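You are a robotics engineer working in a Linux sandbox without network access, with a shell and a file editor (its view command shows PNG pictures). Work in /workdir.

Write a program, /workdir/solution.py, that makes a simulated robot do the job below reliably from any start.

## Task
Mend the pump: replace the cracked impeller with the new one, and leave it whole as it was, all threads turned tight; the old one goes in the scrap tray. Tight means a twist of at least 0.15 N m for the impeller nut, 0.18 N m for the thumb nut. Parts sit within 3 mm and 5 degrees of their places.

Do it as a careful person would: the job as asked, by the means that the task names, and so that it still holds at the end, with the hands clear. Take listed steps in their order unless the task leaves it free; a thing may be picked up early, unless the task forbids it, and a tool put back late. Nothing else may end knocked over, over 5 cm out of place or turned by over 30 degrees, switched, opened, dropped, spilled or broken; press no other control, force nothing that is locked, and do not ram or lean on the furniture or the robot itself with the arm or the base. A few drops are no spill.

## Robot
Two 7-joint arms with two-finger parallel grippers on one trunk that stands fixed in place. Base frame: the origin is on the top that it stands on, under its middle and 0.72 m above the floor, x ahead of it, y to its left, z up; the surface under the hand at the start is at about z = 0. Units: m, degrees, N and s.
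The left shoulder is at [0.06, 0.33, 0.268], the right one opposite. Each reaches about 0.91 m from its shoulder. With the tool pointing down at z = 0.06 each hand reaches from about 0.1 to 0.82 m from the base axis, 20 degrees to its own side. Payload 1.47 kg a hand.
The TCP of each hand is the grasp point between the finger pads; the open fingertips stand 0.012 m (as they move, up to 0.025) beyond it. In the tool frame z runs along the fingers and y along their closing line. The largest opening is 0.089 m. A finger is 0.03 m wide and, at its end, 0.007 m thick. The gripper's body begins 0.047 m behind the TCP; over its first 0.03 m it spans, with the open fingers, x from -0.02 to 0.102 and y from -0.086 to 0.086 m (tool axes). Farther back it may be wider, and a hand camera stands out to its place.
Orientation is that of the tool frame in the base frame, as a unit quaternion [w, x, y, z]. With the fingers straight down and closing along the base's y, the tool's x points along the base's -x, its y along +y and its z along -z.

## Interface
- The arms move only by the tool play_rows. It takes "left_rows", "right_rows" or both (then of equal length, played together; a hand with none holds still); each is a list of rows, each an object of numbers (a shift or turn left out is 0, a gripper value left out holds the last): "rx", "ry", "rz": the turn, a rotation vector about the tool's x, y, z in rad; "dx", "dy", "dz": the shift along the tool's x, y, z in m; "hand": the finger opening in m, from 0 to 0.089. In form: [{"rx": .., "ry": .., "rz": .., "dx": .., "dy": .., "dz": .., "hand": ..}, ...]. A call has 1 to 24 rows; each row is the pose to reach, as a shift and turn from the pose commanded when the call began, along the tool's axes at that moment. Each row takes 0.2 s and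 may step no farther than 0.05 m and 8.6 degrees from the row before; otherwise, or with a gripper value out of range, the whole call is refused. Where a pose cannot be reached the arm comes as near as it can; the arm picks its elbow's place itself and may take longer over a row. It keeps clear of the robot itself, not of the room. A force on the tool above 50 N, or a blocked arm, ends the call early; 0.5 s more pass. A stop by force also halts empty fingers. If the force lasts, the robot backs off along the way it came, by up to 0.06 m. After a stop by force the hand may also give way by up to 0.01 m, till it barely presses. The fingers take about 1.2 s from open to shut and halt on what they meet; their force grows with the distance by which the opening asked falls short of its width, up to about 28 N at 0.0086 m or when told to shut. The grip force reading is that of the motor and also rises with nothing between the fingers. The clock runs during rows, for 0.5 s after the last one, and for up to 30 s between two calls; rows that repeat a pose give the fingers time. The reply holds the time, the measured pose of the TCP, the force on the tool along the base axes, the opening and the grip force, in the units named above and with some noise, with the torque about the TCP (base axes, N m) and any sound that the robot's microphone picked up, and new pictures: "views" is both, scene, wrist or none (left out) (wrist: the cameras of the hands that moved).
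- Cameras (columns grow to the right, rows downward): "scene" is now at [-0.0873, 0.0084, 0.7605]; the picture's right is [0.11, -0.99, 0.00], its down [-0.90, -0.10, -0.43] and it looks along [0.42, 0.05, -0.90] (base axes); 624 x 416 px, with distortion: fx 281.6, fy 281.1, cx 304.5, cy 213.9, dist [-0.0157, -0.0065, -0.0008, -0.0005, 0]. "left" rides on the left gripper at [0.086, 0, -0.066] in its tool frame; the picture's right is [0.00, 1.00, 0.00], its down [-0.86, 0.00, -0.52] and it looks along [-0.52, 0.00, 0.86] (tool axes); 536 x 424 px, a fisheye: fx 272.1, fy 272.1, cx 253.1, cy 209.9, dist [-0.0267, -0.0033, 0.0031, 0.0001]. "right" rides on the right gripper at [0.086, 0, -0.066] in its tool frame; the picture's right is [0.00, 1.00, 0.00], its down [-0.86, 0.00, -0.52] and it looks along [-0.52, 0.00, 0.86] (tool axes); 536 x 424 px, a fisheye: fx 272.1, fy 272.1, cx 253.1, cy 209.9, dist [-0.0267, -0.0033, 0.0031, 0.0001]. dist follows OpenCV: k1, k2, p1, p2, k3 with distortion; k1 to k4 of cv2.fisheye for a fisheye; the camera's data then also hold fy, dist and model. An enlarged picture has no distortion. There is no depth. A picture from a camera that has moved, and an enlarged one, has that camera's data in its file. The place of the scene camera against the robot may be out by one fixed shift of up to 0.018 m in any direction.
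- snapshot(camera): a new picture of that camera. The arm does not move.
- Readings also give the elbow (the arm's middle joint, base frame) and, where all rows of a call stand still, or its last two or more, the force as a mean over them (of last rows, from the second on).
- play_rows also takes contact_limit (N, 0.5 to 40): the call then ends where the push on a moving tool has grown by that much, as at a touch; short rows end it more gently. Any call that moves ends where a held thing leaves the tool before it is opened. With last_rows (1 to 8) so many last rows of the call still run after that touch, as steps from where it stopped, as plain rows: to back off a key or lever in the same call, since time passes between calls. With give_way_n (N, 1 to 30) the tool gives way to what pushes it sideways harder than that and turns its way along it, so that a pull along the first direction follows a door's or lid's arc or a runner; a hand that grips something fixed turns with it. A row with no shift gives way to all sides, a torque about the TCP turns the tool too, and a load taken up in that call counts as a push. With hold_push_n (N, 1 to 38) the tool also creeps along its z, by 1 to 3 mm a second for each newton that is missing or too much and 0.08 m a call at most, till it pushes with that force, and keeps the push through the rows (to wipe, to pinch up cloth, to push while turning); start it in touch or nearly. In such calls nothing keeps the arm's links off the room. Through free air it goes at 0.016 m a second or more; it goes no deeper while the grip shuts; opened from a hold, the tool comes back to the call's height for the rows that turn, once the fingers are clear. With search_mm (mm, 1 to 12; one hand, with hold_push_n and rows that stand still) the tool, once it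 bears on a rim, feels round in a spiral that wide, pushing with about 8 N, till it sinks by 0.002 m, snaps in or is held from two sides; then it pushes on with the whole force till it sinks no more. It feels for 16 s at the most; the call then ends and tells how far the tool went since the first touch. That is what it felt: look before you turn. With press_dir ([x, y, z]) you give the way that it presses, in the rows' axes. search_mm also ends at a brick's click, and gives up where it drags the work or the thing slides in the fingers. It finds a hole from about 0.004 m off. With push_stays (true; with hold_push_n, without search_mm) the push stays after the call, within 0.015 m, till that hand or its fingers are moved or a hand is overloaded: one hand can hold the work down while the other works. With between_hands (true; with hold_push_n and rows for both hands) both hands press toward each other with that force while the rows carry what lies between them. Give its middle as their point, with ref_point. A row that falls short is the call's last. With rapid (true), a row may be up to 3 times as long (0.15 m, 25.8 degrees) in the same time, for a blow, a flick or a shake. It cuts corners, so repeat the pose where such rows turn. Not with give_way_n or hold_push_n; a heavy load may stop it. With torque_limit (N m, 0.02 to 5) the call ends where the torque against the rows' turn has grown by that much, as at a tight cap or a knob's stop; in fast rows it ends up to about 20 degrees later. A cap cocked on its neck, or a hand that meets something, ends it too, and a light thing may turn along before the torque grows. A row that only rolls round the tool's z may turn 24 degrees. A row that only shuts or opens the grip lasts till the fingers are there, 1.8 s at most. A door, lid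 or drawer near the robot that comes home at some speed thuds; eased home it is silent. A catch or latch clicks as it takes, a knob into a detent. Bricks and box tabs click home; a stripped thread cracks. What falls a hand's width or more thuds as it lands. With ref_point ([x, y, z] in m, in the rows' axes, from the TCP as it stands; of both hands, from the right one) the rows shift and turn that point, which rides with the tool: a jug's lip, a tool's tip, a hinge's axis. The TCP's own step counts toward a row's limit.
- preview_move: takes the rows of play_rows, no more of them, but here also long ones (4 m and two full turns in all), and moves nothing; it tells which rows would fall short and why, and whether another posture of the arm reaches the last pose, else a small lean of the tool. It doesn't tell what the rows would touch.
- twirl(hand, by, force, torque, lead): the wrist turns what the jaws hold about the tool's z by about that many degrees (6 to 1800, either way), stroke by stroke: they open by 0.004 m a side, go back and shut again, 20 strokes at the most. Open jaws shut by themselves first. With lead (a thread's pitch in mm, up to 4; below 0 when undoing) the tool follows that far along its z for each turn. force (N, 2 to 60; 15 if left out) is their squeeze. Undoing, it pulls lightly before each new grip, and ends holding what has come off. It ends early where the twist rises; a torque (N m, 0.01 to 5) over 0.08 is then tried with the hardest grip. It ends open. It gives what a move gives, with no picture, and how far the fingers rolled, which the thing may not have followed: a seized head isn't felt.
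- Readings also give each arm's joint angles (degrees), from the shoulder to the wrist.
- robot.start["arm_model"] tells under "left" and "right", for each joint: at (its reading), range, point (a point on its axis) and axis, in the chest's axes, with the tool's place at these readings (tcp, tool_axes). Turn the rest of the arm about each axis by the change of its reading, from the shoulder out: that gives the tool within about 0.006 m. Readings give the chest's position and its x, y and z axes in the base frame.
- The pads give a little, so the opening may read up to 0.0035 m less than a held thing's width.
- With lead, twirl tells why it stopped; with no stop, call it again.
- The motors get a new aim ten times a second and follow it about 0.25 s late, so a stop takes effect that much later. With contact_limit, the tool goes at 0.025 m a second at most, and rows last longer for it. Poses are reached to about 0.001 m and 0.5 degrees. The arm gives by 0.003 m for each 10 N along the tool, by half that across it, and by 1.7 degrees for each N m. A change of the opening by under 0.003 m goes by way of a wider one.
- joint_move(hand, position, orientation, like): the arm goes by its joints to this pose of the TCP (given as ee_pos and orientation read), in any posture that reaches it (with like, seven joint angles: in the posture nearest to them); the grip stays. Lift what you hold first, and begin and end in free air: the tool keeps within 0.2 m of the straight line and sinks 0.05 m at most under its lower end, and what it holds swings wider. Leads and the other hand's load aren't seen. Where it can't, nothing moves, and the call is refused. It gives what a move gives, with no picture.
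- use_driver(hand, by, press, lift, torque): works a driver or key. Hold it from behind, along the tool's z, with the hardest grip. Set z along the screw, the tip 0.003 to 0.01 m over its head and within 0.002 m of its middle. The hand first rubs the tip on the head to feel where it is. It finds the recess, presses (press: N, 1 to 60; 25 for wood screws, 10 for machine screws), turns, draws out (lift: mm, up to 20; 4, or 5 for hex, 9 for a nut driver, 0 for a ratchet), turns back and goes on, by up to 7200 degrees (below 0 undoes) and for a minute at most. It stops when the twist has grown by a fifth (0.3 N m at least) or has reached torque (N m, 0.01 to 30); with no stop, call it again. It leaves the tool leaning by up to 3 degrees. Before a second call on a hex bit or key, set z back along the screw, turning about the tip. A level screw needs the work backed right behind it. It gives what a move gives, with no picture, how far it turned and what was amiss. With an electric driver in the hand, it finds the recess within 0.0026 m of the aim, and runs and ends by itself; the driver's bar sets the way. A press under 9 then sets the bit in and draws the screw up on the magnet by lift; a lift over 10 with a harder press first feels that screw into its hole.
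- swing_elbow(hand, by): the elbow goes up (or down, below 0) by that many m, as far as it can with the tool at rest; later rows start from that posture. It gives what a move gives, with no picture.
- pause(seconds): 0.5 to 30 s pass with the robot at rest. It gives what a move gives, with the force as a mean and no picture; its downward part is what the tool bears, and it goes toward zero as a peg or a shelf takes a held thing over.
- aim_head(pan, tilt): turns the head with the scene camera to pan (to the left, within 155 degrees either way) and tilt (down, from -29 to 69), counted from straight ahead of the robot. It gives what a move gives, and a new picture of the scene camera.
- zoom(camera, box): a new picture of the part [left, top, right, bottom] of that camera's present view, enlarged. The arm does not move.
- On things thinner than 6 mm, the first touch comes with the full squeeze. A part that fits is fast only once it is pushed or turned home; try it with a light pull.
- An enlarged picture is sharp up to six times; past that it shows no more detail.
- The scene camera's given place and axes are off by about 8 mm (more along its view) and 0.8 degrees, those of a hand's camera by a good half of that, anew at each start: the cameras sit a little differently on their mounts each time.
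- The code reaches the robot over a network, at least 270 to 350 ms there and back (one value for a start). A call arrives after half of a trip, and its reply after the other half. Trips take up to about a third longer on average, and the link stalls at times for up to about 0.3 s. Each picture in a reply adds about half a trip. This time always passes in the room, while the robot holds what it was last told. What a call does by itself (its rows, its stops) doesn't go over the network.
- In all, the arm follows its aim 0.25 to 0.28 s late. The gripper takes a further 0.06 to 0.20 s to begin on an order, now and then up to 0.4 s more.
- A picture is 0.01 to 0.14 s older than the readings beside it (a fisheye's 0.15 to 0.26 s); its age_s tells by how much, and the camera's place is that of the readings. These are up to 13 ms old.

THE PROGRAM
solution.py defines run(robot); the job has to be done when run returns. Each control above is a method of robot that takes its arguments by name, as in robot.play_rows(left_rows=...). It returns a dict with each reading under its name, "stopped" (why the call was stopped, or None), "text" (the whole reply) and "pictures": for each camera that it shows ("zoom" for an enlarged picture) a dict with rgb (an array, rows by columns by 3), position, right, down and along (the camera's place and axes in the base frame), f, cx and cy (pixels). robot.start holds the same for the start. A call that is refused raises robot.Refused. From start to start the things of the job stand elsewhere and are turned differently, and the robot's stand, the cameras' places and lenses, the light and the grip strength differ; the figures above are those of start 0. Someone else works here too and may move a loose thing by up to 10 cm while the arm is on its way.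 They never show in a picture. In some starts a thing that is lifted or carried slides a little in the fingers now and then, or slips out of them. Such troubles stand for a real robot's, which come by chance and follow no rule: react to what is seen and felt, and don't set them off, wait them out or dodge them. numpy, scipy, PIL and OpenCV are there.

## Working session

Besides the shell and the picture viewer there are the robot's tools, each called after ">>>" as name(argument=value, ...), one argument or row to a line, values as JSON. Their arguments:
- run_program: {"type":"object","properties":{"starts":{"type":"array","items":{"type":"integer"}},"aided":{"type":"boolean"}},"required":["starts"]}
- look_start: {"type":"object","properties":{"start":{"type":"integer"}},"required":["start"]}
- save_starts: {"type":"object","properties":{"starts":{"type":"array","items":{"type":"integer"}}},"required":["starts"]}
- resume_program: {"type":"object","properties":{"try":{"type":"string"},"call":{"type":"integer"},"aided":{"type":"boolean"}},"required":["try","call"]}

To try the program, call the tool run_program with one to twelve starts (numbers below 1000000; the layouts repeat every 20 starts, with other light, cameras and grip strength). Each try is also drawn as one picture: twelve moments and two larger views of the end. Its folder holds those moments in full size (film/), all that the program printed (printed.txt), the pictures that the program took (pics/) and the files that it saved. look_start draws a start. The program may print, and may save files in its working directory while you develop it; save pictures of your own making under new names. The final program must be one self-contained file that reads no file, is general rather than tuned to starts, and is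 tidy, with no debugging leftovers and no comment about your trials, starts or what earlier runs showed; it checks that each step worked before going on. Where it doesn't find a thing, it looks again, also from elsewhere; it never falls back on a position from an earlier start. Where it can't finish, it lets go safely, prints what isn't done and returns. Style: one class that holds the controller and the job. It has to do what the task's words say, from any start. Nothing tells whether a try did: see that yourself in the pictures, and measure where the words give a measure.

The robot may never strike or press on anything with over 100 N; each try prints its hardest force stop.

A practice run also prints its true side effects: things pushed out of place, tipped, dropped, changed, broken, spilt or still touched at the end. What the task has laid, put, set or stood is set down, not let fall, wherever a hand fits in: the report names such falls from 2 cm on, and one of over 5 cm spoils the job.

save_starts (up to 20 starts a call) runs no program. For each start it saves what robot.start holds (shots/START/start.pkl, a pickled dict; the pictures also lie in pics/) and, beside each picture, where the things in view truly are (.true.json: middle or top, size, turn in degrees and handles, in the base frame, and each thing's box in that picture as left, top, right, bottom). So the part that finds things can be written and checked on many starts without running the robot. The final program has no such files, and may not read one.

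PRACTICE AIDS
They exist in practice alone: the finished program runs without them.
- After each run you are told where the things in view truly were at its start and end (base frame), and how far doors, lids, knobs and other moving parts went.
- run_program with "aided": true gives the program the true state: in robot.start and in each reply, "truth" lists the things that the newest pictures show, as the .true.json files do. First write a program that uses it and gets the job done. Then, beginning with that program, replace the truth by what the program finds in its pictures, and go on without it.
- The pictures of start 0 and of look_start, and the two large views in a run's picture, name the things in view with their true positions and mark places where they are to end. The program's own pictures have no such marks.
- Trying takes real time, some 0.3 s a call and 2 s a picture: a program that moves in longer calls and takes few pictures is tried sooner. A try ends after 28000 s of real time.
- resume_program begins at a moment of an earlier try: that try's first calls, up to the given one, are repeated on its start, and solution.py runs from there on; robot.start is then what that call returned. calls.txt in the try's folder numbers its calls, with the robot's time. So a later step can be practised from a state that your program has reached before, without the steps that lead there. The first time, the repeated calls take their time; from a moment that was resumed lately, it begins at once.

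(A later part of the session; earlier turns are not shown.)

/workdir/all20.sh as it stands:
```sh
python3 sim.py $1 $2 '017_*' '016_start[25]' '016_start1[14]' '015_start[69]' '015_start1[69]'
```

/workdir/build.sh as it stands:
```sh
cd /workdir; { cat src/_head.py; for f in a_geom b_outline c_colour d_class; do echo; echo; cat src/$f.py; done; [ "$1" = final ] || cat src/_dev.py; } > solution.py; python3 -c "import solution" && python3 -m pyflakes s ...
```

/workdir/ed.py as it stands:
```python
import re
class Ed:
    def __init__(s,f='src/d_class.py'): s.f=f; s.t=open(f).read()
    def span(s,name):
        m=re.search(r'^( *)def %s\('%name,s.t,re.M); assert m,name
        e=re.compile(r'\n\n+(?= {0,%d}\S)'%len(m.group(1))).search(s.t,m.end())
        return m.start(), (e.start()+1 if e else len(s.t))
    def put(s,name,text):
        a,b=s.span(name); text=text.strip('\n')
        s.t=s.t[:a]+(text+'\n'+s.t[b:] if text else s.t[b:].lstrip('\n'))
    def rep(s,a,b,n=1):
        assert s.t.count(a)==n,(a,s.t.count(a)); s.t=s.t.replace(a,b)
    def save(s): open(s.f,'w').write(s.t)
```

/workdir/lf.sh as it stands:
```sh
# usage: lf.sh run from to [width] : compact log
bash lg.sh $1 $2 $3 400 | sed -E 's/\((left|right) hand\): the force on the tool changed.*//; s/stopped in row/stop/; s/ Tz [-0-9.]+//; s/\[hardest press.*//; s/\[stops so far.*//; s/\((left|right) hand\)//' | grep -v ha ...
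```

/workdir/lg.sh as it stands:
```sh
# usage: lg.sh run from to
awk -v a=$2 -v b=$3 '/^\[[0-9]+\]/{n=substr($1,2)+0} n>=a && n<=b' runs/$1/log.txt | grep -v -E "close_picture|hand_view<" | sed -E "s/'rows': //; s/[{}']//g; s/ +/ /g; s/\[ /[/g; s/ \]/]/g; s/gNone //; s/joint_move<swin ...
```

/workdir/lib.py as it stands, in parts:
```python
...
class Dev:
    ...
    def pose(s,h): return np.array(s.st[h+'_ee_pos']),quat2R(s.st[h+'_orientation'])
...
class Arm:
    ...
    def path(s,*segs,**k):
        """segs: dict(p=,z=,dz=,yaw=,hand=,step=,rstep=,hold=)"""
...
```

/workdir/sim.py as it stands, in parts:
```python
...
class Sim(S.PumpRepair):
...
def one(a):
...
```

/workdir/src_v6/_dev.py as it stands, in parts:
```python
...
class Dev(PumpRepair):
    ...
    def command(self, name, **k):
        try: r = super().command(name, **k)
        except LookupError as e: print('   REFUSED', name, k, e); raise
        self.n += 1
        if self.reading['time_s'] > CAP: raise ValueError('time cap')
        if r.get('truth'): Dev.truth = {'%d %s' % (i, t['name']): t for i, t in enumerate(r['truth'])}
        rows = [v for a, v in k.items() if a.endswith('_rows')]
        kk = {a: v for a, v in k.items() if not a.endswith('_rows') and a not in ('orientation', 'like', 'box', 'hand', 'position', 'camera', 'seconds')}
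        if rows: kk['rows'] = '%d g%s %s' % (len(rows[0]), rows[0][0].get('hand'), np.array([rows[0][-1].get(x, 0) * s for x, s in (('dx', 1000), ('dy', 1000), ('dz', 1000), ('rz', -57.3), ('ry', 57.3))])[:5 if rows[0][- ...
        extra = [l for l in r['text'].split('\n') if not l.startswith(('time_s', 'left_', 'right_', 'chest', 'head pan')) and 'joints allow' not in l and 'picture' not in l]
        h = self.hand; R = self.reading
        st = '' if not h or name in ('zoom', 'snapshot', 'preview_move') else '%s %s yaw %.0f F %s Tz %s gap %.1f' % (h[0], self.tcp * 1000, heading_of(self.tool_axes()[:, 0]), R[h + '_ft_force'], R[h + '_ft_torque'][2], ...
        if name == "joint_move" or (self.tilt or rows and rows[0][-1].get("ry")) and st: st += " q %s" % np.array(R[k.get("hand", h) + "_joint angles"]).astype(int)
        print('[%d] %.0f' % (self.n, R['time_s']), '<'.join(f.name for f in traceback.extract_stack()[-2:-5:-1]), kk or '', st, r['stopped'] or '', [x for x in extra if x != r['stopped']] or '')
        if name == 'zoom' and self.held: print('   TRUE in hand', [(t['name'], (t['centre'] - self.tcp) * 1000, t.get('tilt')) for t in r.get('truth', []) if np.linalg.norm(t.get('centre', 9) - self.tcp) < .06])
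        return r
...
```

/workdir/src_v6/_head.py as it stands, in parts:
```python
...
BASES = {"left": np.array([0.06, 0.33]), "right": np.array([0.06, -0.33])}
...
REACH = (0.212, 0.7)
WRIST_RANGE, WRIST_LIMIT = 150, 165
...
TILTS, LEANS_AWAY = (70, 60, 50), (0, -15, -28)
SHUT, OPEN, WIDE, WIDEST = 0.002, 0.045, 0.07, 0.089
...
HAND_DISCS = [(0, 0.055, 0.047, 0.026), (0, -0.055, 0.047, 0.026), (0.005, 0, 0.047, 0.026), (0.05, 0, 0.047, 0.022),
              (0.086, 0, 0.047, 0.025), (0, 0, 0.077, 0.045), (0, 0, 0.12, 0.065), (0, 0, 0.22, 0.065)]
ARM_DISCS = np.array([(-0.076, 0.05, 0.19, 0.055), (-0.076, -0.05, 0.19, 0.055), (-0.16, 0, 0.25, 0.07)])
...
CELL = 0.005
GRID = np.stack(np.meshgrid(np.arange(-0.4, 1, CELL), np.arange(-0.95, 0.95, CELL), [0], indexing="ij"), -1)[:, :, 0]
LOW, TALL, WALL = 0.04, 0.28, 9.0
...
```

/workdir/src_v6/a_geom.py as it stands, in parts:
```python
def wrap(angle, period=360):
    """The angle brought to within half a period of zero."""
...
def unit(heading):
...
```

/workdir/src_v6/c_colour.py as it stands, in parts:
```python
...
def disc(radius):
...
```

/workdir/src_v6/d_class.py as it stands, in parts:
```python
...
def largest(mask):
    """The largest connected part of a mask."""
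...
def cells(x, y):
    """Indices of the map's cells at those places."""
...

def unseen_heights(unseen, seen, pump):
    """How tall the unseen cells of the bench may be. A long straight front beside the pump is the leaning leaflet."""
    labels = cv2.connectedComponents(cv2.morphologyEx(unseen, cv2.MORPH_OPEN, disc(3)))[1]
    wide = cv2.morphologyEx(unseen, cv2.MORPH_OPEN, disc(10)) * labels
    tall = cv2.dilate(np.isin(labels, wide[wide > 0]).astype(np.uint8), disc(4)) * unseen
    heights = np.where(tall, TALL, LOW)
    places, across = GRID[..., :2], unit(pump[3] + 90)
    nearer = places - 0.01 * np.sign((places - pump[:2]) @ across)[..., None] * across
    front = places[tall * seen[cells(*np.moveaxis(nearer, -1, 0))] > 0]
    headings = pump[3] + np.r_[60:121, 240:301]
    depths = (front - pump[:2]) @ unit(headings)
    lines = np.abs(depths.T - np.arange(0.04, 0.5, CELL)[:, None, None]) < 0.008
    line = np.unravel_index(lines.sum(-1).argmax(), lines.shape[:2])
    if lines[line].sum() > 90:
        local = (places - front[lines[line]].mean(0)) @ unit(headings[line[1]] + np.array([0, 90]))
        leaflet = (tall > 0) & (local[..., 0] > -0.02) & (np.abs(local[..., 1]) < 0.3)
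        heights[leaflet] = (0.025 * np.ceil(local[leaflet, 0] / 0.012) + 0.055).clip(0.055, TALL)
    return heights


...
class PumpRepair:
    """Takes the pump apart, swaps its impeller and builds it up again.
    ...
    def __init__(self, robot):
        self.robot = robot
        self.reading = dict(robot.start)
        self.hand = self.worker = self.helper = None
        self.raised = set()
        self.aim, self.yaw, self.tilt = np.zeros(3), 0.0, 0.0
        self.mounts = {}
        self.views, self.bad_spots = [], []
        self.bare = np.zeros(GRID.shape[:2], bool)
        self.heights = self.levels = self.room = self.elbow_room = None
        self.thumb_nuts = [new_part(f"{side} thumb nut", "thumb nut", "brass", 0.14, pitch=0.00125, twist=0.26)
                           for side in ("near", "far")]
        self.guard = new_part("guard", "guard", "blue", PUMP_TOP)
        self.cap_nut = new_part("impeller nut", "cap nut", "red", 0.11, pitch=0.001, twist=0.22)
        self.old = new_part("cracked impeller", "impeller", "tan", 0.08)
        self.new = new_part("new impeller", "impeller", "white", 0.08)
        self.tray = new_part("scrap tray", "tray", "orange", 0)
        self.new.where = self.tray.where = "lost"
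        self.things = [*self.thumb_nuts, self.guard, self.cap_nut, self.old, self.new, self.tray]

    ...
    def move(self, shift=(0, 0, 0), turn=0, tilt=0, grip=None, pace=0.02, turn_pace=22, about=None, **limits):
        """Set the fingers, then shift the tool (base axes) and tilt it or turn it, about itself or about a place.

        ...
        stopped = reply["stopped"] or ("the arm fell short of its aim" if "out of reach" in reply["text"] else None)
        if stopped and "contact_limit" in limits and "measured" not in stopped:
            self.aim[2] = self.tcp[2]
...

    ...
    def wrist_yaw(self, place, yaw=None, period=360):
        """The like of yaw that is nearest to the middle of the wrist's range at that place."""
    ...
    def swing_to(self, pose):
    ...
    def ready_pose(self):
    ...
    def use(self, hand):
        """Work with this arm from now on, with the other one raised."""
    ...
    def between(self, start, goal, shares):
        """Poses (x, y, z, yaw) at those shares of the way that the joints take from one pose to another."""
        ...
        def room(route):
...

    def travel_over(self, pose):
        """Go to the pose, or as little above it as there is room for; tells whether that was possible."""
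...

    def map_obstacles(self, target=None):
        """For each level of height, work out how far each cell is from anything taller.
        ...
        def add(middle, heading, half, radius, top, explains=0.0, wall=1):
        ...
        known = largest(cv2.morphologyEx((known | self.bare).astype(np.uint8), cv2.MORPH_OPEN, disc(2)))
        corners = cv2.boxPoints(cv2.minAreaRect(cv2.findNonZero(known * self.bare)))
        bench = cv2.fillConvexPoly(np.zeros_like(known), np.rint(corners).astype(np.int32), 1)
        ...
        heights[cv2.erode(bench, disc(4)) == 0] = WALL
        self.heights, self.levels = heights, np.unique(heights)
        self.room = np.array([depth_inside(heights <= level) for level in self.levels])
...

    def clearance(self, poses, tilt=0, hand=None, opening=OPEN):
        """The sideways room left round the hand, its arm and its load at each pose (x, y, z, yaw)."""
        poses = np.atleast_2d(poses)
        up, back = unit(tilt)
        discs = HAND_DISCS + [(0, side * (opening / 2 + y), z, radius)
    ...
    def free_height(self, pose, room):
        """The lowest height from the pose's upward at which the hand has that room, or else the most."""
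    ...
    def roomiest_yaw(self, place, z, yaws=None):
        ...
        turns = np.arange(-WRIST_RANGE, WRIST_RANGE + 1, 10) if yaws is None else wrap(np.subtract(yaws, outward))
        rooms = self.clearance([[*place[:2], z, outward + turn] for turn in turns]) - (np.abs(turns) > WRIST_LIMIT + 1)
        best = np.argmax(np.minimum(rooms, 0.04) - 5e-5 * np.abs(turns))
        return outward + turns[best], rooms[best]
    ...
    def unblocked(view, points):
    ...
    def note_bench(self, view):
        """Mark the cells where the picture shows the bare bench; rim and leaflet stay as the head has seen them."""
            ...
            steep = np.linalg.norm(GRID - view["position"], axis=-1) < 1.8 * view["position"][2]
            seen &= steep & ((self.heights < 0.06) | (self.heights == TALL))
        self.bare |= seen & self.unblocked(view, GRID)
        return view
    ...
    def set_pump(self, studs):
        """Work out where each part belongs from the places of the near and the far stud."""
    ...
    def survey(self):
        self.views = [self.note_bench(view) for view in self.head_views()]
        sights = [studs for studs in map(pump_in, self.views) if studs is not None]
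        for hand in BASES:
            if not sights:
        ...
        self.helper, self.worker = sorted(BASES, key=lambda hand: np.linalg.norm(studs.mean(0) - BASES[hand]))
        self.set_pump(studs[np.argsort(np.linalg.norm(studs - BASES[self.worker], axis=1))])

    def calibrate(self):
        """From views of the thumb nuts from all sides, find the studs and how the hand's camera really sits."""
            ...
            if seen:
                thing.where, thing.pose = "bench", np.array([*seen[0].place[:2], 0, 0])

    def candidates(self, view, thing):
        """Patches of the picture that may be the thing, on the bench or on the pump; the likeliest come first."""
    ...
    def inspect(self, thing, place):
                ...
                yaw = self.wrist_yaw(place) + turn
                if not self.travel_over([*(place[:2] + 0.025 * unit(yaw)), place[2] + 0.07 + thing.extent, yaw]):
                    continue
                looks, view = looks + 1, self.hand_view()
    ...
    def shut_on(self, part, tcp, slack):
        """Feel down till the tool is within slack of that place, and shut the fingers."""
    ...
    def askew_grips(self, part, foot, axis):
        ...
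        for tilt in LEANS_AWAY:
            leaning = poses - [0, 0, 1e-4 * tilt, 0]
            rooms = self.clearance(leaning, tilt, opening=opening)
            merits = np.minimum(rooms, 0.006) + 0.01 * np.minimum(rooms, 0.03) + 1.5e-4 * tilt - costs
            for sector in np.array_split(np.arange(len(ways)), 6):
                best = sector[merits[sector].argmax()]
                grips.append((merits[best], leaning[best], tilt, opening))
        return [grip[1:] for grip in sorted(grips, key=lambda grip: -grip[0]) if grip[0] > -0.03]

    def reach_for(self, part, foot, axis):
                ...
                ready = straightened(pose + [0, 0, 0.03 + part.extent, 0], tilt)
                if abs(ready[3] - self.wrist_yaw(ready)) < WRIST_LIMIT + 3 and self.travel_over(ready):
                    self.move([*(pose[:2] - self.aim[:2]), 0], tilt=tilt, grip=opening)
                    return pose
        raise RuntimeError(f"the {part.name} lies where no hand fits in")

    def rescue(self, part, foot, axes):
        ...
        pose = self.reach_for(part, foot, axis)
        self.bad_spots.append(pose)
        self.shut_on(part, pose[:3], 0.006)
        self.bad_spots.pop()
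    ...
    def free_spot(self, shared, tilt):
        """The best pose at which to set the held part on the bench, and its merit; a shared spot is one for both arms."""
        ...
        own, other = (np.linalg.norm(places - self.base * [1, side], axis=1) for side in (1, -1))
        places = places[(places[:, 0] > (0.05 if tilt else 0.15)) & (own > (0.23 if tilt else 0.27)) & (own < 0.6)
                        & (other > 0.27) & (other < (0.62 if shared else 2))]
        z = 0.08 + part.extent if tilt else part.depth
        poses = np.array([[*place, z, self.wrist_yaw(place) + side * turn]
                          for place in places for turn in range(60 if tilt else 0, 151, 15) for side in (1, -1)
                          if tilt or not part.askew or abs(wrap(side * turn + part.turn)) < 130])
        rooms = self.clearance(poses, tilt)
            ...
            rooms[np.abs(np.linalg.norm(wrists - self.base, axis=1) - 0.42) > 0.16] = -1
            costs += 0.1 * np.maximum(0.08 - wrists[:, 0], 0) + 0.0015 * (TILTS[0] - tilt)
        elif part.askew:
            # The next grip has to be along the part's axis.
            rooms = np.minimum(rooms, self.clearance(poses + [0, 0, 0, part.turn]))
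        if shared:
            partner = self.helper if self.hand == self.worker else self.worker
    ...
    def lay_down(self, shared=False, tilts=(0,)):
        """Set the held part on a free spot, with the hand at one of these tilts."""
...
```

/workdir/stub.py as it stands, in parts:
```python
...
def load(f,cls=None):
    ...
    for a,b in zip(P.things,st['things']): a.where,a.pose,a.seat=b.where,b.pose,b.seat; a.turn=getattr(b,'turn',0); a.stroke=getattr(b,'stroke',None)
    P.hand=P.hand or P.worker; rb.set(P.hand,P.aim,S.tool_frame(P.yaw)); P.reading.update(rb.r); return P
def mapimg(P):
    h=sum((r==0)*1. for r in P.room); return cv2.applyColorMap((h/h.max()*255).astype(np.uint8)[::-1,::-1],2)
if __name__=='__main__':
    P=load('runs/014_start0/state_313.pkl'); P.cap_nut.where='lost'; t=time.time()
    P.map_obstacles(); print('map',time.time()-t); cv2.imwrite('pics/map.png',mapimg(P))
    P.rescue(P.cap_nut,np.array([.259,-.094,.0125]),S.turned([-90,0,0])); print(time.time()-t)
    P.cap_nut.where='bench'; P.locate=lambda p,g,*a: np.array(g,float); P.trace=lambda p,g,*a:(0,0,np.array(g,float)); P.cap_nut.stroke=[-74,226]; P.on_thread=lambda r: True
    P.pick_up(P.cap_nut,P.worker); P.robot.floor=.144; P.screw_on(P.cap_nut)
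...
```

```bash
cd /workdir && cat > e30.py <<'EOF'
from ed import Ed
e=Ed()
e.put('unseen_heights','''
def bench_top(bare, pump):
    """The cells that are well within the bench's rim. It runs square to the pump, where the bare top ends."""
    seen = largest(cv2.morphologyEx(bare.astype(np.uint8), cv2.MORPH_OPEN, disc(2))) > 0
    inside = np.ones_like(bare)
    for heading in pump[3] + np.arange(0, 360, 90):
        depths = (GRID[..., :2] - pump[:2]) @ unit(heading)
        counts, edges = np.histogram(depths[seen], np.arange(0, 2, 0.01))
        inside &= depths < edges[1 + np.argmax(counts[3:] < np.maximum(0.25 * counts[:-3], 5))] - 0.005
    return inside


def unseen_heights(unseen):
    """How tall the unseen cells of the bench may be."""
    labels = cv2.connectedComponents(cv2.morphologyEx(unseen, cv2.MORPH_OPEN, disc(3)))[1]
    wide = cv2.morphologyEx(unseen, cv2.MORPH_OPEN, disc(10)) * labels
    return unseen * np.where(cv2.dilate(np.isin(labels, wide[wide > 0]).astype(np.uint8), disc(4)), TALL, LOW)


def leaflet_heights(heights, pump):
    """A long straight front of tall cells beside the pump is the foot of the leaflet, which leans back from there."""
    places, across, tall = GRID[..., :2], unit(pump[3] + 90), heights == TALL
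    nearer = places - 0.01 * np.sign((places - pump[:2]) @ across)[..., None] * across
    front = places[tall & (heights[cells(*np.moveaxis(nearer, -1, 0))] < TALL)]
    headings = pump[3] + np.r_[60:121, 240:301]
    depths = (front - pump[:2]) @ unit(headings)
    lines = np.abs(depths.T - np.arange(0.04, 0.5, CELL)[:, None, None]) < 0.008
    line = np.unravel_index(lines.sum(-1).argmax(), lines.shape[:2])
    if lines[line].sum() < 90:
        return np.zeros_like(heights)
    back, aside = ((places - front[lines[line]].mean(0)) @ unit(headings[line[1]] + turn) for turn in (0, 90))
    leaflet = tall & (back > -0.02) & (back < 0.17) & (np.abs(aside) < 0.3)
    return leaflet * (0.025 * np.ceil(back / 0.012) + 0.055).clip(0.055, TALL)
''')
e.rep('''        self.bare = np.zeros(GRID.shape[:2], bool)
''','''        self.bare, self.fixed = np.zeros(GRID.shape[:2], bool), np.zeros(GRID.shape[:2])
''')
a=e.t.index('        corners = cv2.boxPoints('); b=e.t.index('        self.heights, self.levels = heights')
e.t=e.t[:a]+'''        unseen = (cv2.morphologyEx(known, cv2.MORPH_CLOSE, disc(2)) == 0) & (self.fixed < WALL)
        heights[unseen] = unseen_heights(unseen.astype(np.uint8))[unseen]
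        heights = np.where(self.fixed, np.maximum(self.fixed, heights * ~unseen), heights)
'''+e.t[b:]
e.rep('''    def map_obstacles(self, target=None):''','''    def map_room(self):
        """Enter in the map for good what does not move: the leaflet and whatever is beyond the bench's rim."""
        self.fixed = WALL * ~bench_top(self.bare, self.guard.seat)
        self.map_obstacles()
        self.fixed += leaflet_heights(self.heights, self.guard.seat)

    def map_obstacles(self, target=None):''')
e.rep('''            seen &= steep & ((self.heights < 0.06) | (self.heights == TALL))
        self.bare |= seen & self.unblocked(view, GRID)''','''            seen &= steep & (self.fixed == 0)
        self.bare |= seen & self.unblocked(view, GRID)''')
e.rep('''        self.set_pump(studs[np.argsort(np.linalg.norm(studs - BASES[self.worker], axis=1))])
''','''        self.set_pump(studs[np.argsort(np.linalg.norm(studs - BASES[self.worker], axis=1))])
        self.map_room()
''')
e.rep('''            self.note_bench(view)
        self.views = [*self.views_from_above''','''            self.note_bench(view)
        self.map_room()
        self.views = [*self.views_from_above''')
e.rep('''                thing.where, thing.pose = "bench", np.array([*seen[0].place[:2], 0, 0])
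''','''                thing.where, thing.pose = "bench", np.array([*seen[0].place[:2], 0, 0])
        self.map_room()
''')
e.save()
h=Ed('src/_head.py'); h.rep('(0, 0, 0.077, 0.045)','(0, 0, 0.077, 0.05)'); h.save()
s=Ed('stub.py'); s.rep("P.reading.update(rb.r); return P","P.reading.update(rb.r)\n    if 'fixed' in st: P.fixed=st['fixed']\n    else:\n        import glob,os; S0=pickle.load(open(sorted(glob.glob(os.path.dirname(f)+'/state*'))[2],'rb')); b=P.bare; P.bare=S0['bare']; W=[t.where for t in P.things]\n        for t in P.things[:5]: t.where='lost'\n        P.map_room(); P.bare=b\n        for t,w in zip(P.things,W): t.where=w\n    return P"); s.save()
EOF
python3 e30.py && bash build.sh && python3 t13.py 020_start1:200 020_start10:200 020_start17:200 020_start18:200 020_start15:200 020_start14:200 019_start119:200 017_start13:200 019_start102:200 019_start105:200 019_start109:200 019_start116:200 > /dev/null
```

```text
1578 solution.py
```

View /workdir/pics/m.png

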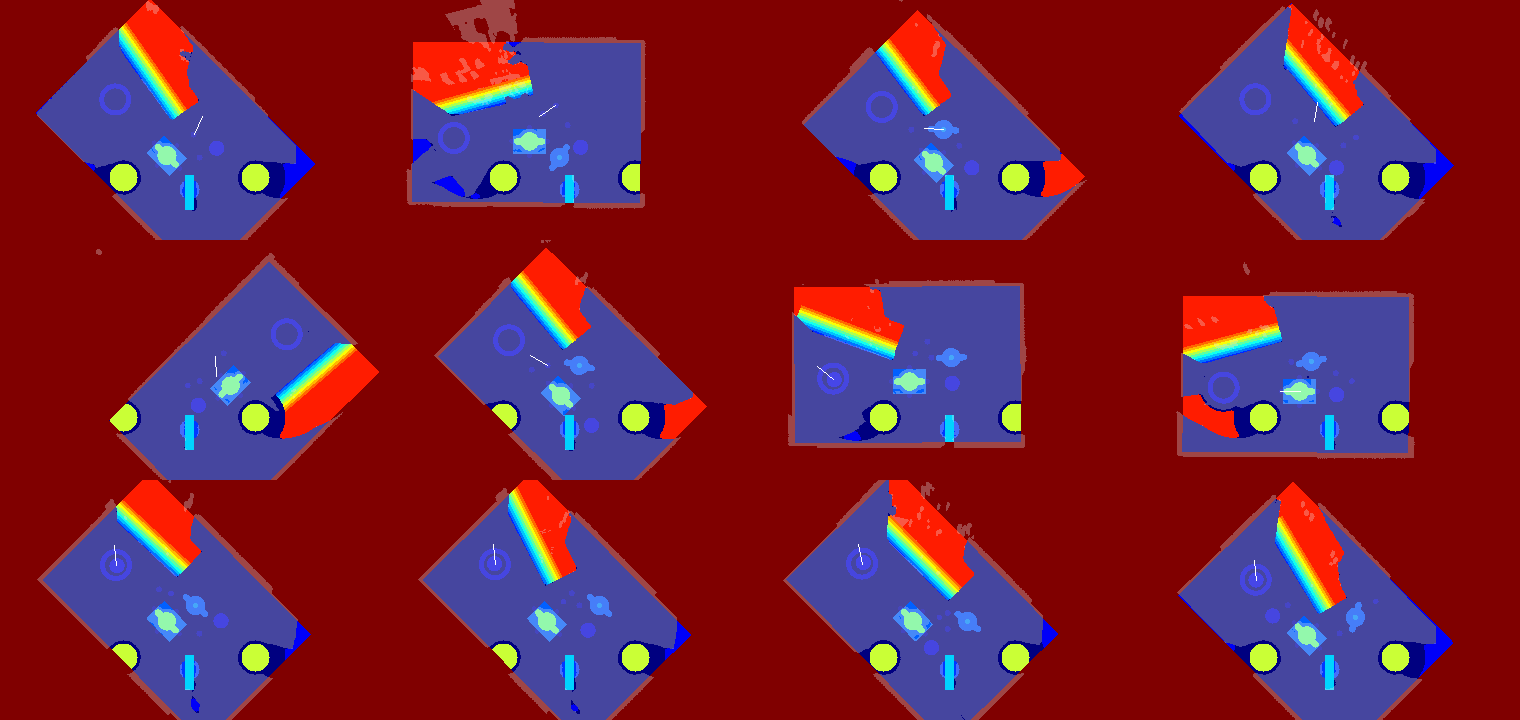

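```bash
cd /workdir && cat > e31.py <<'EOF'
from ed import Ed
e=Ed()
e.put('travel','''
    def route(self, start, goal):
        """The stops on the lowest way between two poses that keeps clear of everything; none if there is no way."""
        routes, rooms = [[start, goal]], []
        for height, shares, yaw in itertools.product(np.arange(min(start[2], goal[2]) + 0.01, 0.48, 0.02),
                                                     ((0.35, 0.65), (0, 0.65), (0.35, 1), (0, 1), (0, 0.5, 1)),
                                                     (None, start[3], goal[3])):
            stops = self.between(start, goal, shares)
            # A middle stop leads round the mast.
            stops[1:-1, 0] += 0.09
            stops[:, 2] = np.maximum(stops[:, 2], height)
            outward = np.array([self.wrist_yaw(stop) for stop in stops])
            stops[:, 3] = np.clip(stops[:, 3] if yaw is None else yaw, outward - WRIST_LIMIT, outward + WRIST_LIMIT)
            routes.append([start, *stops, goal])
        for stops in routes:
            legs = [self.between(a, b, np.linspace(0, 1, 20)) for a, b in zip(stops, stops[1:])]
            rooms.append(min(self.clearance(np.concatenate(legs)).min(), 0.02))
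            if rooms[-1] == 0.02:
                break
        if max(rooms) < min(0, *self.clearance([start, goal])) - 0.003:
            return []
        return routes[np.argmax(np.greater(rooms, max(rooms) - 0.004))]

    def travel(self, goal):
        """Go to a pose (x, y, z, yaw), if need be by way of the ready pose, and only if a way leads back to that."""
        self.use(self.hand)
        self.map_obstacles()
        start, goal, ready = np.array([*self.aim, self.yaw]), np.array(goal, float), self.ready_pose()
        way_in = self.route(ready, goal)
        if not way_in:
            raise NoWay("no clear way there is known")
        way_out = [np.array([*start[:2], ready[2], start[3]])]
        for stop in self.route(start, goal) or (self.route(start, ready) or way_out) + way_in:
            if np.abs(stop - [*self.aim, self.yaw]).max() > 1e-4:
                self.swing_to(stop)
'''.replace('NoWay','LookupError'))
e.put('travel_over','''
    def travel_over(self, pose, leeway=0.0):
        """Go to the pose, or as little above it and beside it as there is room for; tells whether that was possible."""
        self.map_obstacles()
        steps = np.arange(-leeway, leeway + 0.01, 0.02)
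        for shift in sorted(itertools.product(steps, steps), key=np.linalg.norm):
            place = np.add(pose[:2], shift)
            reach = np.clip(np.linalg.norm(place - self.base), *REACH)
            goal = np.array([*(self.base + reach * unit(self.wrist_yaw(place))), *pose[2:]])
            goal[2] = self.free_height(goal, 0.008)
            if self.clearance(goal)[0] > 0.003 and abs(goal[3] - self.wrist_yaw(goal)) < WRIST_LIMIT + 8:
                try:
                    self.travel(goal)
                except LookupError:
                    break
                return True
        return False
''')
e.rep('def clearance(self, poses, tilt=0, hand=None, opening=OPEN):','def clearance(self, poses, tilt=0, hand=None, opening=None):')
e.rep('''        poses = np.atleast_2d(poses)
''','''        poses, opening = np.atleast_2d(poses), opening or max(self.gap, OPEN)
''')
e.rep('''        rooms = self.clearance([[*place[:2], z, outward + turn] for turn in turns]) - (np.abs(turns) > WRIST_LIMIT + 1)
''','''        rooms = self.clearance([[*place[:2], z, outward + turn] for turn in turns], opening=OPEN)
        rooms -= np.abs(turns) > WRIST_LIMIT + 1
''')
e.rep('''                if not self.travel_over([*(place[:2] + 0.025 * unit(yaw)), place[2] + 0.07 + thing.extent, yaw]):
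''','''                viewpoint = [*(place[:2] + 0.025 * unit(yaw)), place[2] + 0.07 + thing.extent, yaw]
                if not self.travel_over(viewpoint, leeway=0.06):
''')
e.rep('''            leaning = poses - [0, 0, 1e-4 * tilt, 0]
            rooms = self.clearance(leaning, tilt, opening=opening)
            merits = np.minimum(rooms, 0.006) + 0.01 * np.minimum(rooms, 0.03) + 1.5e-4 * tilt - costs
''','''            leaning = poses - [0, 0, 1e-4 * tilt, 0]
            leaning[:, :2] -= 1.5e-4 * tilt * unit(poses[:, 3]).T
            rooms = self.clearance(leaning, tilt, opening=opening)
            rooms -= np.linalg.norm(leaning[:, :2] - self.base, axis=1) < REACH[0]
            # A hand that leans away as it grips can turn an upturned part the farther over.
            gain = -1e-4 if lean > 150 and part is not self.guard else 1.5e-4
            merits = np.minimum(rooms, 0.006) + 0.01 * np.minimum(rooms, 0.03) + gain * tilt - costs
''')
e.rep('''                if abs(ready[3] - self.wrist_yaw(ready)) < WRIST_LIMIT + 3 and self.travel_over(ready):
                    self.move([*(pose[:2] - self.aim[:2]), 0], tilt=tilt, grip=opening)
                    return pose
''','''                if self.travel_over(ready):
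                    self.bad_spots.append(pose)
                    if self.move([*(pose[:2] - self.aim[:2]), 0], tilt=tilt, grip=opening, contact_limit=10):
                        raise RuntimeError(f"the hand met something on its way to the {part.name}")
                    return pose
''')
e.rep('''        self.bad_spots.append(pose)
        self.shut_on(part, pose[:3], 0.006)''','''        self.shut_on(part, pose[:3], 0.006)''')
e.rep('''        if stopped and "contact_limit" in limits and "measured" not in stopped:''','''        if stopped and "contact_limit" in limits and "measured" not in stopped and not np.any([*way[:2], tilt]):''')
e.rep('''        places = places[(places[:, 0] > (0.05 if tilt else 0.15)) & (own > (0.23 if tilt else 0.27)) & (own < 0.6)
                        & (other > 0.27) & (other < (0.62 if shared else 2))]
''','''        places = places[(places[:, 0] > (0.05 if tilt else 0.15)) & (own > (0.23 + part.extent if tilt else 0.27))
                        & (own < 0.6) & (other > 0.27) & (other < (0.62 if shared else 2))]
''')
e.rep('''            costs += 0.1 * np.maximum(0.08 - wrists[:, 0], 0) + 0.0015 * (TILTS[0] - tilt)
        elif part.askew:
            # The next grip has to be along the part's axis.
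            rooms = np.minimum(rooms, self.clearance(poses + [0, 0, 0, part.turn]))
''','''            costs += 0.1 * np.maximum(0.08 - wrists[:, 0], 0) + 0.002 * (TILTS[0] - tilt)
            # The part may roll a little as it comes to stand.
            costs += 0.4 * np.maximum(0.05 + part.extent - self.room[0][cells(*poses[:, :2].T)], 0)
        elif part.askew and not shared:
            # The next grip has to be along the part's axis.
            rooms = np.minimum(rooms, self.clearance(poses + [0, 0, 0, part.turn]))
''')
e.rep('''                          if tilt or not part.askew or abs(wrap(side * turn + part.turn)) < 130])''','''                          if tilt or shared or not part.askew or abs(wrap(side * turn + part.turn)) < 130])''')
e.save()
EOF
python3 e31.py && bash build.sh && time bash all20.sh 0 1 | tail -4; ls runs/020_start18/pics | grep -c true; grep -n "no free spot" runs/020_start18/log.txt | head -2; python3 t22.py 020_start18 020_start0
```

```text
1597 solution.py
017_start4 1700 OK 53 z0.27 [300, 300, 300] {}
017_start7 1800 OK 53 z0.27 [300, 300, 300] {}
017_start8 1900 OK 51 z0.27 [300, 300, 300] {}
20 of 20 drops 0
0
684:Trouble in 'recover far thumb nut': there is no free spot on the bench
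712:Trouble in 'recover far thumb nut': there is no free spot on the bench
== 020_start0
 guard 198: L1[275,-247,0 0/0 q96]  => True 24
 new impeller 228: L2[121,-55,0 2/0 q92]  => True 24
 near thumb nut 254: L3[129,12,19 180/180 q94] !283 fingers met something on their; L4[129,13,19 178/180 q94] !309 fingers met something on their; L5[129,12,19 179/180 q94] tilt50 L6[289,-106,19 180/180 q95] tilt50 !376 thumb nut did not come down on;  => False 218
== 020_start18
 guard 184: L0[303,87,81 150/150 q93] tilt70 L1[207,-113,45 90/90 q94] !229 arm fell short of its aim; L2[208,-113,44 90/90 q94] !244 arm fell short of its aim; L3[207,-113,44 90/90 q94] LEANT259 !259 stopped in row 19 (right hand);  => False 175
 new impeller 272: L4[85,-56,16 5/0 q65] !287 fingers did not close on impel; L5[85,-56,15 4/0 q66] !298 fingers did not close on impel; L6[85,-56,15 3/0 q66] !310 fingers did not close on impel;  => False 70
 near thumb nut 367: L8[254,-137,10 68/64 q90] tilt50 L9[279,-19,0 0/0 q96]  => True 90
 impeller nut 465: L11[252,-16,0 1/0 q95]  => True 35
 far thumb nut 499: L12[170,97,70 108/0 q51] L13[307,374,19 180/180 q95] L14[320,230,19 180/180 q96] !567 thumb nut is no longer between; L15[312,231,19 180/180 q95] !591 there is no free spot on bench; L16[360,169,19 180/180 q96] !617 there is no free spot on bench;  => False 232
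real	1m10.009s
user	2m11.940s
sys	0m0.987s
```

```bash
cd /workdir && bash lf.sh 020_start0 276 284 170; bash lf.sh 020_start0 366 377 170;  bash lf.sh 020_start18 540 596 150 | grep -v "hand_view\|swing_to<travel<travel_over"
```

```text
[276] 610 JM<travel r [109.6 -2.9 195.7] yaw -141 F [-0.5,0.3,-0.6] gap 69.9 q [80 -25 0 147 0 58 -137] 
[277] 612 JM<travel r [109.8 -3. 105.9] yaw -142 F [-0.1,-1.2,-0.8] gap 69.9 q [80 -15 1 154 0 40 -137] 
 LIE 3 thumb nut 3 foot [129.9 12.9 19.1] lean 180 head -170 q 0.94 [([0.128,0.012,0.01],180)]
[279] 615 JM<travel r [110.1 -2.9 155.9] yaw -142 F [-0.9,0.2,0.0] gap 69.9 q [80 -21 1 151 0 50 -137] 
[280] 616 JM<travel r [107. -6.2 156.] yaw -139 F [-0.3,-0.3,-0.3] gap 69.9 q [80 -22 1 151 0 50 -139] 
[281] 617 JM<travel r [105.2 -9.9 142.] yaw -137 F [-0.2,-0.1,-0.3] gap 69.9 q [80 -21 1 153 0 48 -140] 
[282] 619 reach_for<rescue 4 g0.045 [-33.6 0. 0. -0. -15.] r [129.4 13.5 143.8] yaw -137 F [0.1,-0.3,0.2] gap 44.8 q [75 -23 7 158 -11 33 -131] 
[283] 622 lift<lower CL: 5,22 [29.2 0. 109.1 -0.] r [129.5 12.5 93.2] yaw -137 F [-1.2,-0.9,1.1] gap 44.8 q [71 -15 9 161 -17 22 -125] stop 11 
Trouble in recover near thumb nut: the fingers met something on their way to the near thumb nut
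[284] 624 lift<back_off 4 [-17.3 0. -64.5 -0.] r [129. 12.3 161.1] yaw -138 F [0.1,0.0,-0.4] gap 44.8 q [76 -26 6 157 -10 37 -132] 

[366] 773 JM<travel r [264.4 -108.8 246.2] yaw -176 F [-0.4,-0.3,-0.5] gap 70.0 q [48 -34 -1 145 0 69 -136] 
[367] 780 JM<travel r [284.1 -114.5 246.] yaw -121 F [0.3,0.3,-0.4] gap 70.0 q [43 -32 0 143 0 68 164] 
[368] 781 JM<travel r [284.5 -114.4 120.7] yaw -121 F [-0.2,1.1,-0.2] gap 70.0 q [41 -21 2 157 1 44 163] 
[369] 783 reach_for<rescue 1 g0.045 [0. 0. 0. -0.] r [284.5 -114.3 120.8] yaw -121 F [0.3,1.5,-0.1] gap 45.4 
[370] 788 lift<lower CL: 5,19 [0. 0. 93. -0.] r [284.4 -114.1 28.5] yaw -121 F [0.1,0.8,0.6] gap 45.4 
[371] 789 shut_on<rescue 1 g0 [0. 0. 0. -0.] r [284.1 -114.3 28.] yaw -121 F [0.1,0.9,0.9] gap 28.0 
[372] 791 lift<draw_out CL: 14,6 [0. 0. -30. -0.] r [284.4 -114.7 58.9] yaw -121 F [0.1,0.5,-1.0] gap 28.0 
[373] 793 lift<back_off 2 [0. 0. -20. -0.] r [285.1 -114.6 78.4] yaw -121 F [0.5,-0.1,0.7] gap 28.0 
[374] 795 JM<travel r [219.5 -150.3 98.2] yaw -102 F [-0.2,0.8,-0.3] gap 28.0 q [45 -36 3 171 3 44 148] 
[375] 798 lay_down<rescue 9 [0. 0. 0. -0. 50.] r [220.8 -149. 99.9] yaw -102 F [-0.7,0.8,6.9] gap 28.0 q [43 10 18 133 -15 85 172] 
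[376] 799 lift<lower CL: 4,17 [-63.6 0. 53.4 -0.] r [220.8 -149.8 99.2] yaw -101 F [0.6,0.0,-0.8] gap 28.0 q [43 10 18 133 -15 85 172] stop 2 
Trouble in recover near thumb nut: the near thumb nut did not come down on a free surface
RESULT near thumb nut False 218 calls 255 376
STEP clear call 376
[377] 801 lift<back_off 4 [46.6 0. -39.1 -0.] r [219.4 -150. 161.1] yaw -102 F [0.9,0.7,-0.6] gap 28.0 q [42 2 18 131 -13 94 168] 

[541] 1171 JM<travel l [303.8 38.9 419.8] yaw -50 F [-0.4,-0.1,0.6] gap 44.5 q [49 -16 0 101 0 94 0] 
[542] 1174 joint_raise_arms<use l [240.2 115.4 984.7] yaw -115 F [0.9,0.0,0.6] gap 44.5 q [47 2 5 5 -3 82 0] 
[543] 1177 JM<use r [303.7 -38.9 420.] yaw 50 F [0.0,0.1,0.7] gap 70.7 q [49 -16 0 102 0 94 0] 
[544] 1181 JM<travel r [327.3 203.5 98.8] yaw -75 F [0.1,0.3,-0.5] gap 70.7 q [65 32 -2 94 1 53 137] 
[546] 1184 JM<travel r [346. 225.3 99.1] yaw -5 F [0.8,0.5,0.7] gap 70.7 q [62 37 0 85 0 57 68] 
[548] 1188 JM<travel r [331.7 253.7 95.] yaw 65 F [0.1,-0.2,-0.2] gap 70.7 q [64 41 1 79 -1 59 0] 
[550] 1191 JM<travel r [303.3 248.1 94.8] yaw 135 F [-0.2,-0.1,0.5] gap 70.7 q [68 38 -1 85 0 56 -68] 
[552] 1193 JM<travel r [303.6 248.5 105.1] yaw 135 F [-0.9,-0.4,-0.1] gap 70.7 q [68 37 -1 84 0 57 -68] 
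[553] 1194 JM<travel r [390.5 234.9 108.] yaw 135 F [-0.7,0.3,1.5] gap 70.7 q [60 43 -1 74 1 62 -75] 
[554] 1195 JM<travel r [298.2 219.8 120.6] yaw 135 F [-0.6,-0.9,0.1] gap 70.7 q [66 30 0 93 0 56 -68] 
[555] 1198 JM<travel r [298.2 220. 120.2] yaw -155 F [0.1,-0.1,-0.1] gap 70.7 q [66 30 0 92 0 56 -138] 
 LIE 14 thumb nut 5 foot [320.7 230.8 19.1] lean 180 head 11 q 0.96 [([0.321,0.231,0.01],180)]
[557] 1206 JM<travel r [298.6 220.3 119.8] yaw -91 F [-0.1,0.4,-0.5] gap 70.7 q [67 30 -1 92 0 56 157] 
[558] 1208 JM<travel r [313.3 228.2 92.] yaw -91 F [0.2,0.3,-0.1] gap 70.7 q [66 35 -1 90 0 54 155] 
[559] 1209 JM<travel r [321. 231.4 76.7] yaw -91 F [0.9,0.4,0.8] gap 70.7 q [66 38 -1 88 1 53 155] 
[560] 1210 reach_for<rescue 2 g0.045 [-0. 0. 0. -0.] r [321.2 230.8 75.8] yaw -91 F [-0.3,-0.7,0.5] gap 45.5 
[561] 1213 lift<lower CL: 5,10 [0. 0. 48. -0.] r [320.3 229.9 27.] yaw -91 F [0.8,1.1,0.0] gap 45.1 
[562] 1214 centre<shut_on 1 [-0.5 -0.3 0. -0.] r [320.2 230.1 27.3] yaw -91 F [-0.4,0.2,-0.3] gap 45.1 
[563] 1215 centre<shut_on 1 [-0.4 -0.3 0. -0.] r [321.3 230.6 27.2] yaw -91 F [0.7,-0.5,0.1] gap 45.5 
[564] 1217 shut_on<rescue 1 g0 [0. 0. 0. -0.] r [321.2 230.7 27.7] yaw -91 F [-1.2,0.1,0.1] gap 28.3 
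[565] 1219 lift<draw_out CL: 14,6 [0. 0. -30. -0.] r [321.2 231.8 56.9] yaw -91 F [-0.2,0.1,0.4] gap 28.3 
[566] 1220 lift<back_off 2 [0. 0. -20. -0.] r [321.1 232. 56.4] yaw -91 F [-0.1,-0.1,0.2] gap 0.0 stop 2 : the held thing left the tool; the commanded
[567] 1222 feel<check_hold<move r [321.3 232.1 56.7] yaw -91 F [0.2,-0.1,-0.1] gap 0.0 
Trouble in recover far thumb nut: the far thumb nut is no longer between the fingers
[568] 1224 lift<back_off 1 g0.045 [0. 0. 0. -0.] r [321.3 232. 56.7] yaw -91 F [0.6,0.5,0.8] gap 44.6 
[571] 1227 JM<travel r [319.5 205.9 99.4] yaw -74 F [0.4,0.0,0.3] gap 69.7 q [63 31 1 95 0 52 139] 
[573] 1230 JM<travel r [338.7 229.1 100.] yaw -4 F [0.7,0.9,0.7] gap 69.7 q [62 37 1 85 0 57 68] 
[575] 1234 JM<travel r [323.2 254. 94.2] yaw 66 F [-0.6,1.1,0.7] gap 69.7 q [64 41 1 80 -1 58 0] 
[577] 1237 JM<travel r [294.9 249. 94.4] yaw 136 F [-1.2,0.3,0.4] gap 69.7 q [68 37 0 86 0 56 -68] 
[579] 1239 JM<travel r [293.7 239.6 124.9] yaw 160 F [1.1,0.3,0.1] gap 69.7 q [65 33 2 87 -1 58 -91] 
[580] 1241 JM<travel r [292.1 231. 124.6] yaw -179 F [0.1,-0.8,0.1] gap 69.7 q [66 32 1 90 -1 57 -113] 
[581] 1242 JM<travel r [290.6 220.5 119.7] yaw -154 F [0.3,0.2,-0.5] gap 69.7 q [67 30 0 93 0 55 -139] 
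 LIE 15 thumb nut 5 foot [312.8 231.7 19.1] lean 180 head 149 q 0.95 [([0.312,0.232,0.01],180)]
[583] 1251 JM<travel r [290.1 220.4 119.4] yaw -84 F [-0.2,-0.3,1.0] gap 69.7 q [68 30 0 93 0 55 151] 
[584] 1252 JM<travel r [304.9 228.2 92.8] yaw -84 F [0.1,0.3,-0.5] gap 69.7 q [67 34 0 91 0 53 150] 
[585] 1253 JM<travel r [312.8 231.8 75.6] yaw -84 F [-0.5,-0.3,-0.7] gap 69.7 q [66 37 -1 89 0 52 149] 
[586] 1255 reach_for<rescue 2 g0.045 [-0. -0. 0. -0.] r [312.6 231.7 75.5] yaw -84 F [-1.0,-0.7,0.5] gap 45.0 
[587] 1258 lift<lower CL: 5,10 [0. 0. 48. -0.] r [312.2 232.5 27.3] yaw -84 F [0.1,-1.3,-0.8] gap 45.0 
[588] 1259 centre<shut_on 1 [0.5 -0.3 0. -0.] r [312.2 232.3 27.4] yaw -84 F [-0.4,0.1,0.1] gap 45.0 
[589] 1261 shut_on<rescue 1 g0 [0. 0. 0. -0.] r [313.3 232.3 27.2] yaw -84 F [0.7,-0.1,-0.2] gap 27.6 
[590] 1263 lift<draw_out CL: 14,6 [0. 0. -30. -0.] r [312.6 232.3 58.6] yaw -84 F [-0.1,-0.5,-1.1] gap 27.6 
[591] 1264 lift<back_off 2 [0. 0. -20. -0.] r [312. 231.8 77.6] yaw -84 F [-0.4,-0.1,0.0] gap 27.6 
Trouble in recover far thumb nut: there is no free spot on the bench
[592] 1266 JM<travel r [360.3 169.2 67.2] yaw -91 F [0.6,0.5,-0.9] gap 27.6 q [59 32 0 99 0 47 149] 
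[593] 1269 lift<lower CL: 4,11 [0. 0. 52. -0.] r [359.7 170.1 27.1] yaw -91 F [-0.7,0.8,-0.2] gap 27.6 stop 10 
[594] 1271 lift<set_down 4 g0.0456 [0. 0. -60. -0.] r [361.3 172.4 88.] yaw -91 F [-0.1,-1.1,0.5] gap 45.7 
```

```bash
cd /workdir && grep -E "^\[(283|309|375|376)\]" runs/020_start0/log.txt | cut -c150-700; time bash all20.sh 0.08 3 | cut -c1-260 | tail -40
```

```text
0 gap 44.8 q [  71  -15    9  161  -17   22 -125] stopped in row 11 (right hand): the force on the tool changed by as much as was asked; the commanded pose now lies on the row's line, as far along as the tool got ['stops so far: 1, the hardest at 50 N']
 44.8 q [  73  -15    6  163  -16   19 -136] stopped in row 4 (right hand): the force on the tool changed by as much as was asked; the commanded pose now lies on the row's line, as far along as the tool got ['stops so far: 1, the hardest at 50 N']
3  10  18 133 -15  85 172]  ['stops so far: 1, the hardest at 50 N']
-0.02 gap 28.0 q [ 43  10  18 133 -15  85 172] stopped in row 2 (right hand): the force on the tool changed by as much as was asked; the commanded pose now lies on the row's line, as far along as the tool got ['stops so far: 1, the hardest at 50 N']
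015_start16 1 FAIL Not done: fit the impeller nut; fit the guard 266 z0.32 ['DROP impeller nut [array([  0.233,  -0.071,   0.   , -86.365]), np.int64(90), 122.35734757130717]'] {'there is no free spot on the bench': 13}
017_start0 800 OK 281 z0.29 ['DROP far thumb nut [array([   0.244,   -0.198,    0.   , -136.127]), np.int64(0), -118.76100303522456]'] {'the new impeller does not stand where a hand can get at it': 1}
017_start0 802 FAIL Not done: fit the guard; fit the near thumb n 258 z0.42 ['DROP guard [array([   0.316,   -0.212,    0.   , -142.133]), np.int64(57), 14.10915176893559]'] {'there is no free spot on the bench': 7}
017_start1 900 OK 269 z0.27 ['DROP impeller nut [array([ 0.273,  0.015,  0.   , 22.931]), np.int64(0), -21.882224486211555]'] {'the cracked impeller does not stand where a hand can get at it': 1}
017_start15 1300 FAIL Not done: put the cracked impeller in the scr 295 z0.26 ['DROP cracked impeller [array([   0.168,    0.066,    0.   , -111.501]), np.int64(131), 123.6900764400778]'] {'there is no free spot on the bench': 10}
017_start15 1301 OK 94 z0.27 ['DROP guard [array([  0.305,  -0.059,   0.   , 145.948]), np.int64(0), -130.14961000145513]'] {'there is no free spot on the bench': 1}
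017_start15 1302 FAIL Not done: put the cracked impeller in the scr 294 z0.26 ['DROP cracked impeller [array([  0.228,   0.038,   0.   , 163.404]), np.int64(131), -14.688398835708966]'] {'there is no free spot on the bench': 11}
017_start18 1500 FAIL Not done: take off the near thumb nut; take o 231 z0.16 ['DROP near thumb nut [array([ 0.074,  0.045,  0.   , 73.762]), np.int64(90), 16.82896071219713]'] {'touch -0.019': 3, 'touch -0.025': 5, 'touch -0.023': 2, 'touch -0.021': 1}
017_start18 1502 FAIL Not done: fit the guard; fit the near thumb n 235 z0.32 ['DROP guard [array([ 0.333,  0.158,  0.   , 42.394]), np.int64(149), 7.617366616197984]'] {'touch -0.008': 1, 'touch -0.012': 1, 'touch -0.015': 2, 'touch -0.021': 5, 'touch -0.019'
017_start4 1702 FAIL AssertionError: ('reach', array([  0.417,   0 75 z0.21 ['DROP cracked impeller [array([  0.346,   0.295,   0.   , 139.958]), np.int64(0), -87.45186398352105]'] {}
017_start8 1901 FAIL Not done: fit the impeller nut; fit the guard 224 z0.22 ['DROP impeller nut [array([  0.167,   0.234,   0.   , -78.196]), np.int64(0), 127.7113439214719]'] {'touch -0.006': 3, 'touch -0.010': 3, 'touch -0.009': 3, 'touch -0.013': 2}
52 of 60 drops 134
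real	6m54.771s
user	13m33.913s
sys	0m2.654s
```

```bash
cd /workdir && cat > t27.py <<'EOF'
# show where tilt spots are when none is found: args run:seed
from sim import *
import sim
T=[]
class Stop(Exception): pass
def lay(s,shared=False,tilts=(0,)):
    s.map_obstacles()
    if max(s.free_spot(shared,t)[1] for t in tilts)==-np.inf:
        H=np.minimum(s.heights,.33); im=cv2.applyColorMap((H/.33*255).astype(np.uint8)[::-1,::-1],2); part=s.held
        places=S.GRID[::3,::3,:2].reshape(-1,2); own=np.linalg.norm(places-s.base,axis=1); places=places[(own>.21)&(own<.7)]; tilt=min(tilts)
        poses=np.array([[*p,.08+part.extent,s.wrist_yaw(p)+t] for p in places for t in range(-165,166,5)])
        rooms=s.clearance(poses,tilt); w=np.linalg.norm(poses[:,:2]-S.WRIST_ABOVE*S.unit(tilt)[1]*S.unit(poses[:,3]).T-s.base,axis=1); ok=(rooms>.003)&(abs(w-.42)<.16)
        print(s.hand,part.name,tilts,part.middle,ok.sum(),np.unique((np.abs([p[3]-s.wrist_yaw(p) for p in poses[ok]])//30*30).astype(int),return_counts=True))
        im=cv2.resize(im[10:250],None,fx=2,fy=2,interpolation=0); px=lambda q:(int((.95-q[1])/.0025),int((.95-q[0])/.0025))
        for p in poses[ok]: cv2.line(im,px(p),px(p[:2]-.01*S.unit(p[3])),(255,255,255))
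        T.append(im); raise Stop
    S.PumpRepair.lay_down(s,shared,tilts)
Sim.lay_down=lay
for a in sys.argv[1:]:
    r,k=a.split(':'); L=one(('runs/'+r,int(k),.08))[2]; print([l for l in L if l.startswith(('left','right'))])
T+=[T[0]*0]*(len(T)%2); cv2.imwrite('pics/m.png',np.vstack([np.hstack(T[i:i+2]) for i in range(0,len(T),2)]))
EOF
python3 t27.py 015_start16:1 017_start0:802 017_start15:1300 017_start15:1302
```

```text
['right impeller nut [50. 60. 70.] [-0.006  0.     0.016] 433 (array([  0,  30,  60,  90, 120, 150]), array([ 12,  54,  60, 109,  97, 101]))']
['right guard [50. 60. 70.] [-0.044  0.001  0.016] 1351 (array([  0,  30,  60,  90, 120, 150]), array([130, 206, 331, 284, 214, 186]))']
['left cracked impeller [70] [-0.002  0.     0.016] 1778 (array([  0,  30,  60,  90, 120, 150]), array([249, 618, 515, 293,  60,  43]))']
['left cracked impeller [70] [-0.002  0.     0.016] 1756 (array([  0,  30,  60,  90, 120, 150]), array([249, 618, 515, 293,  46,  35]))']
```

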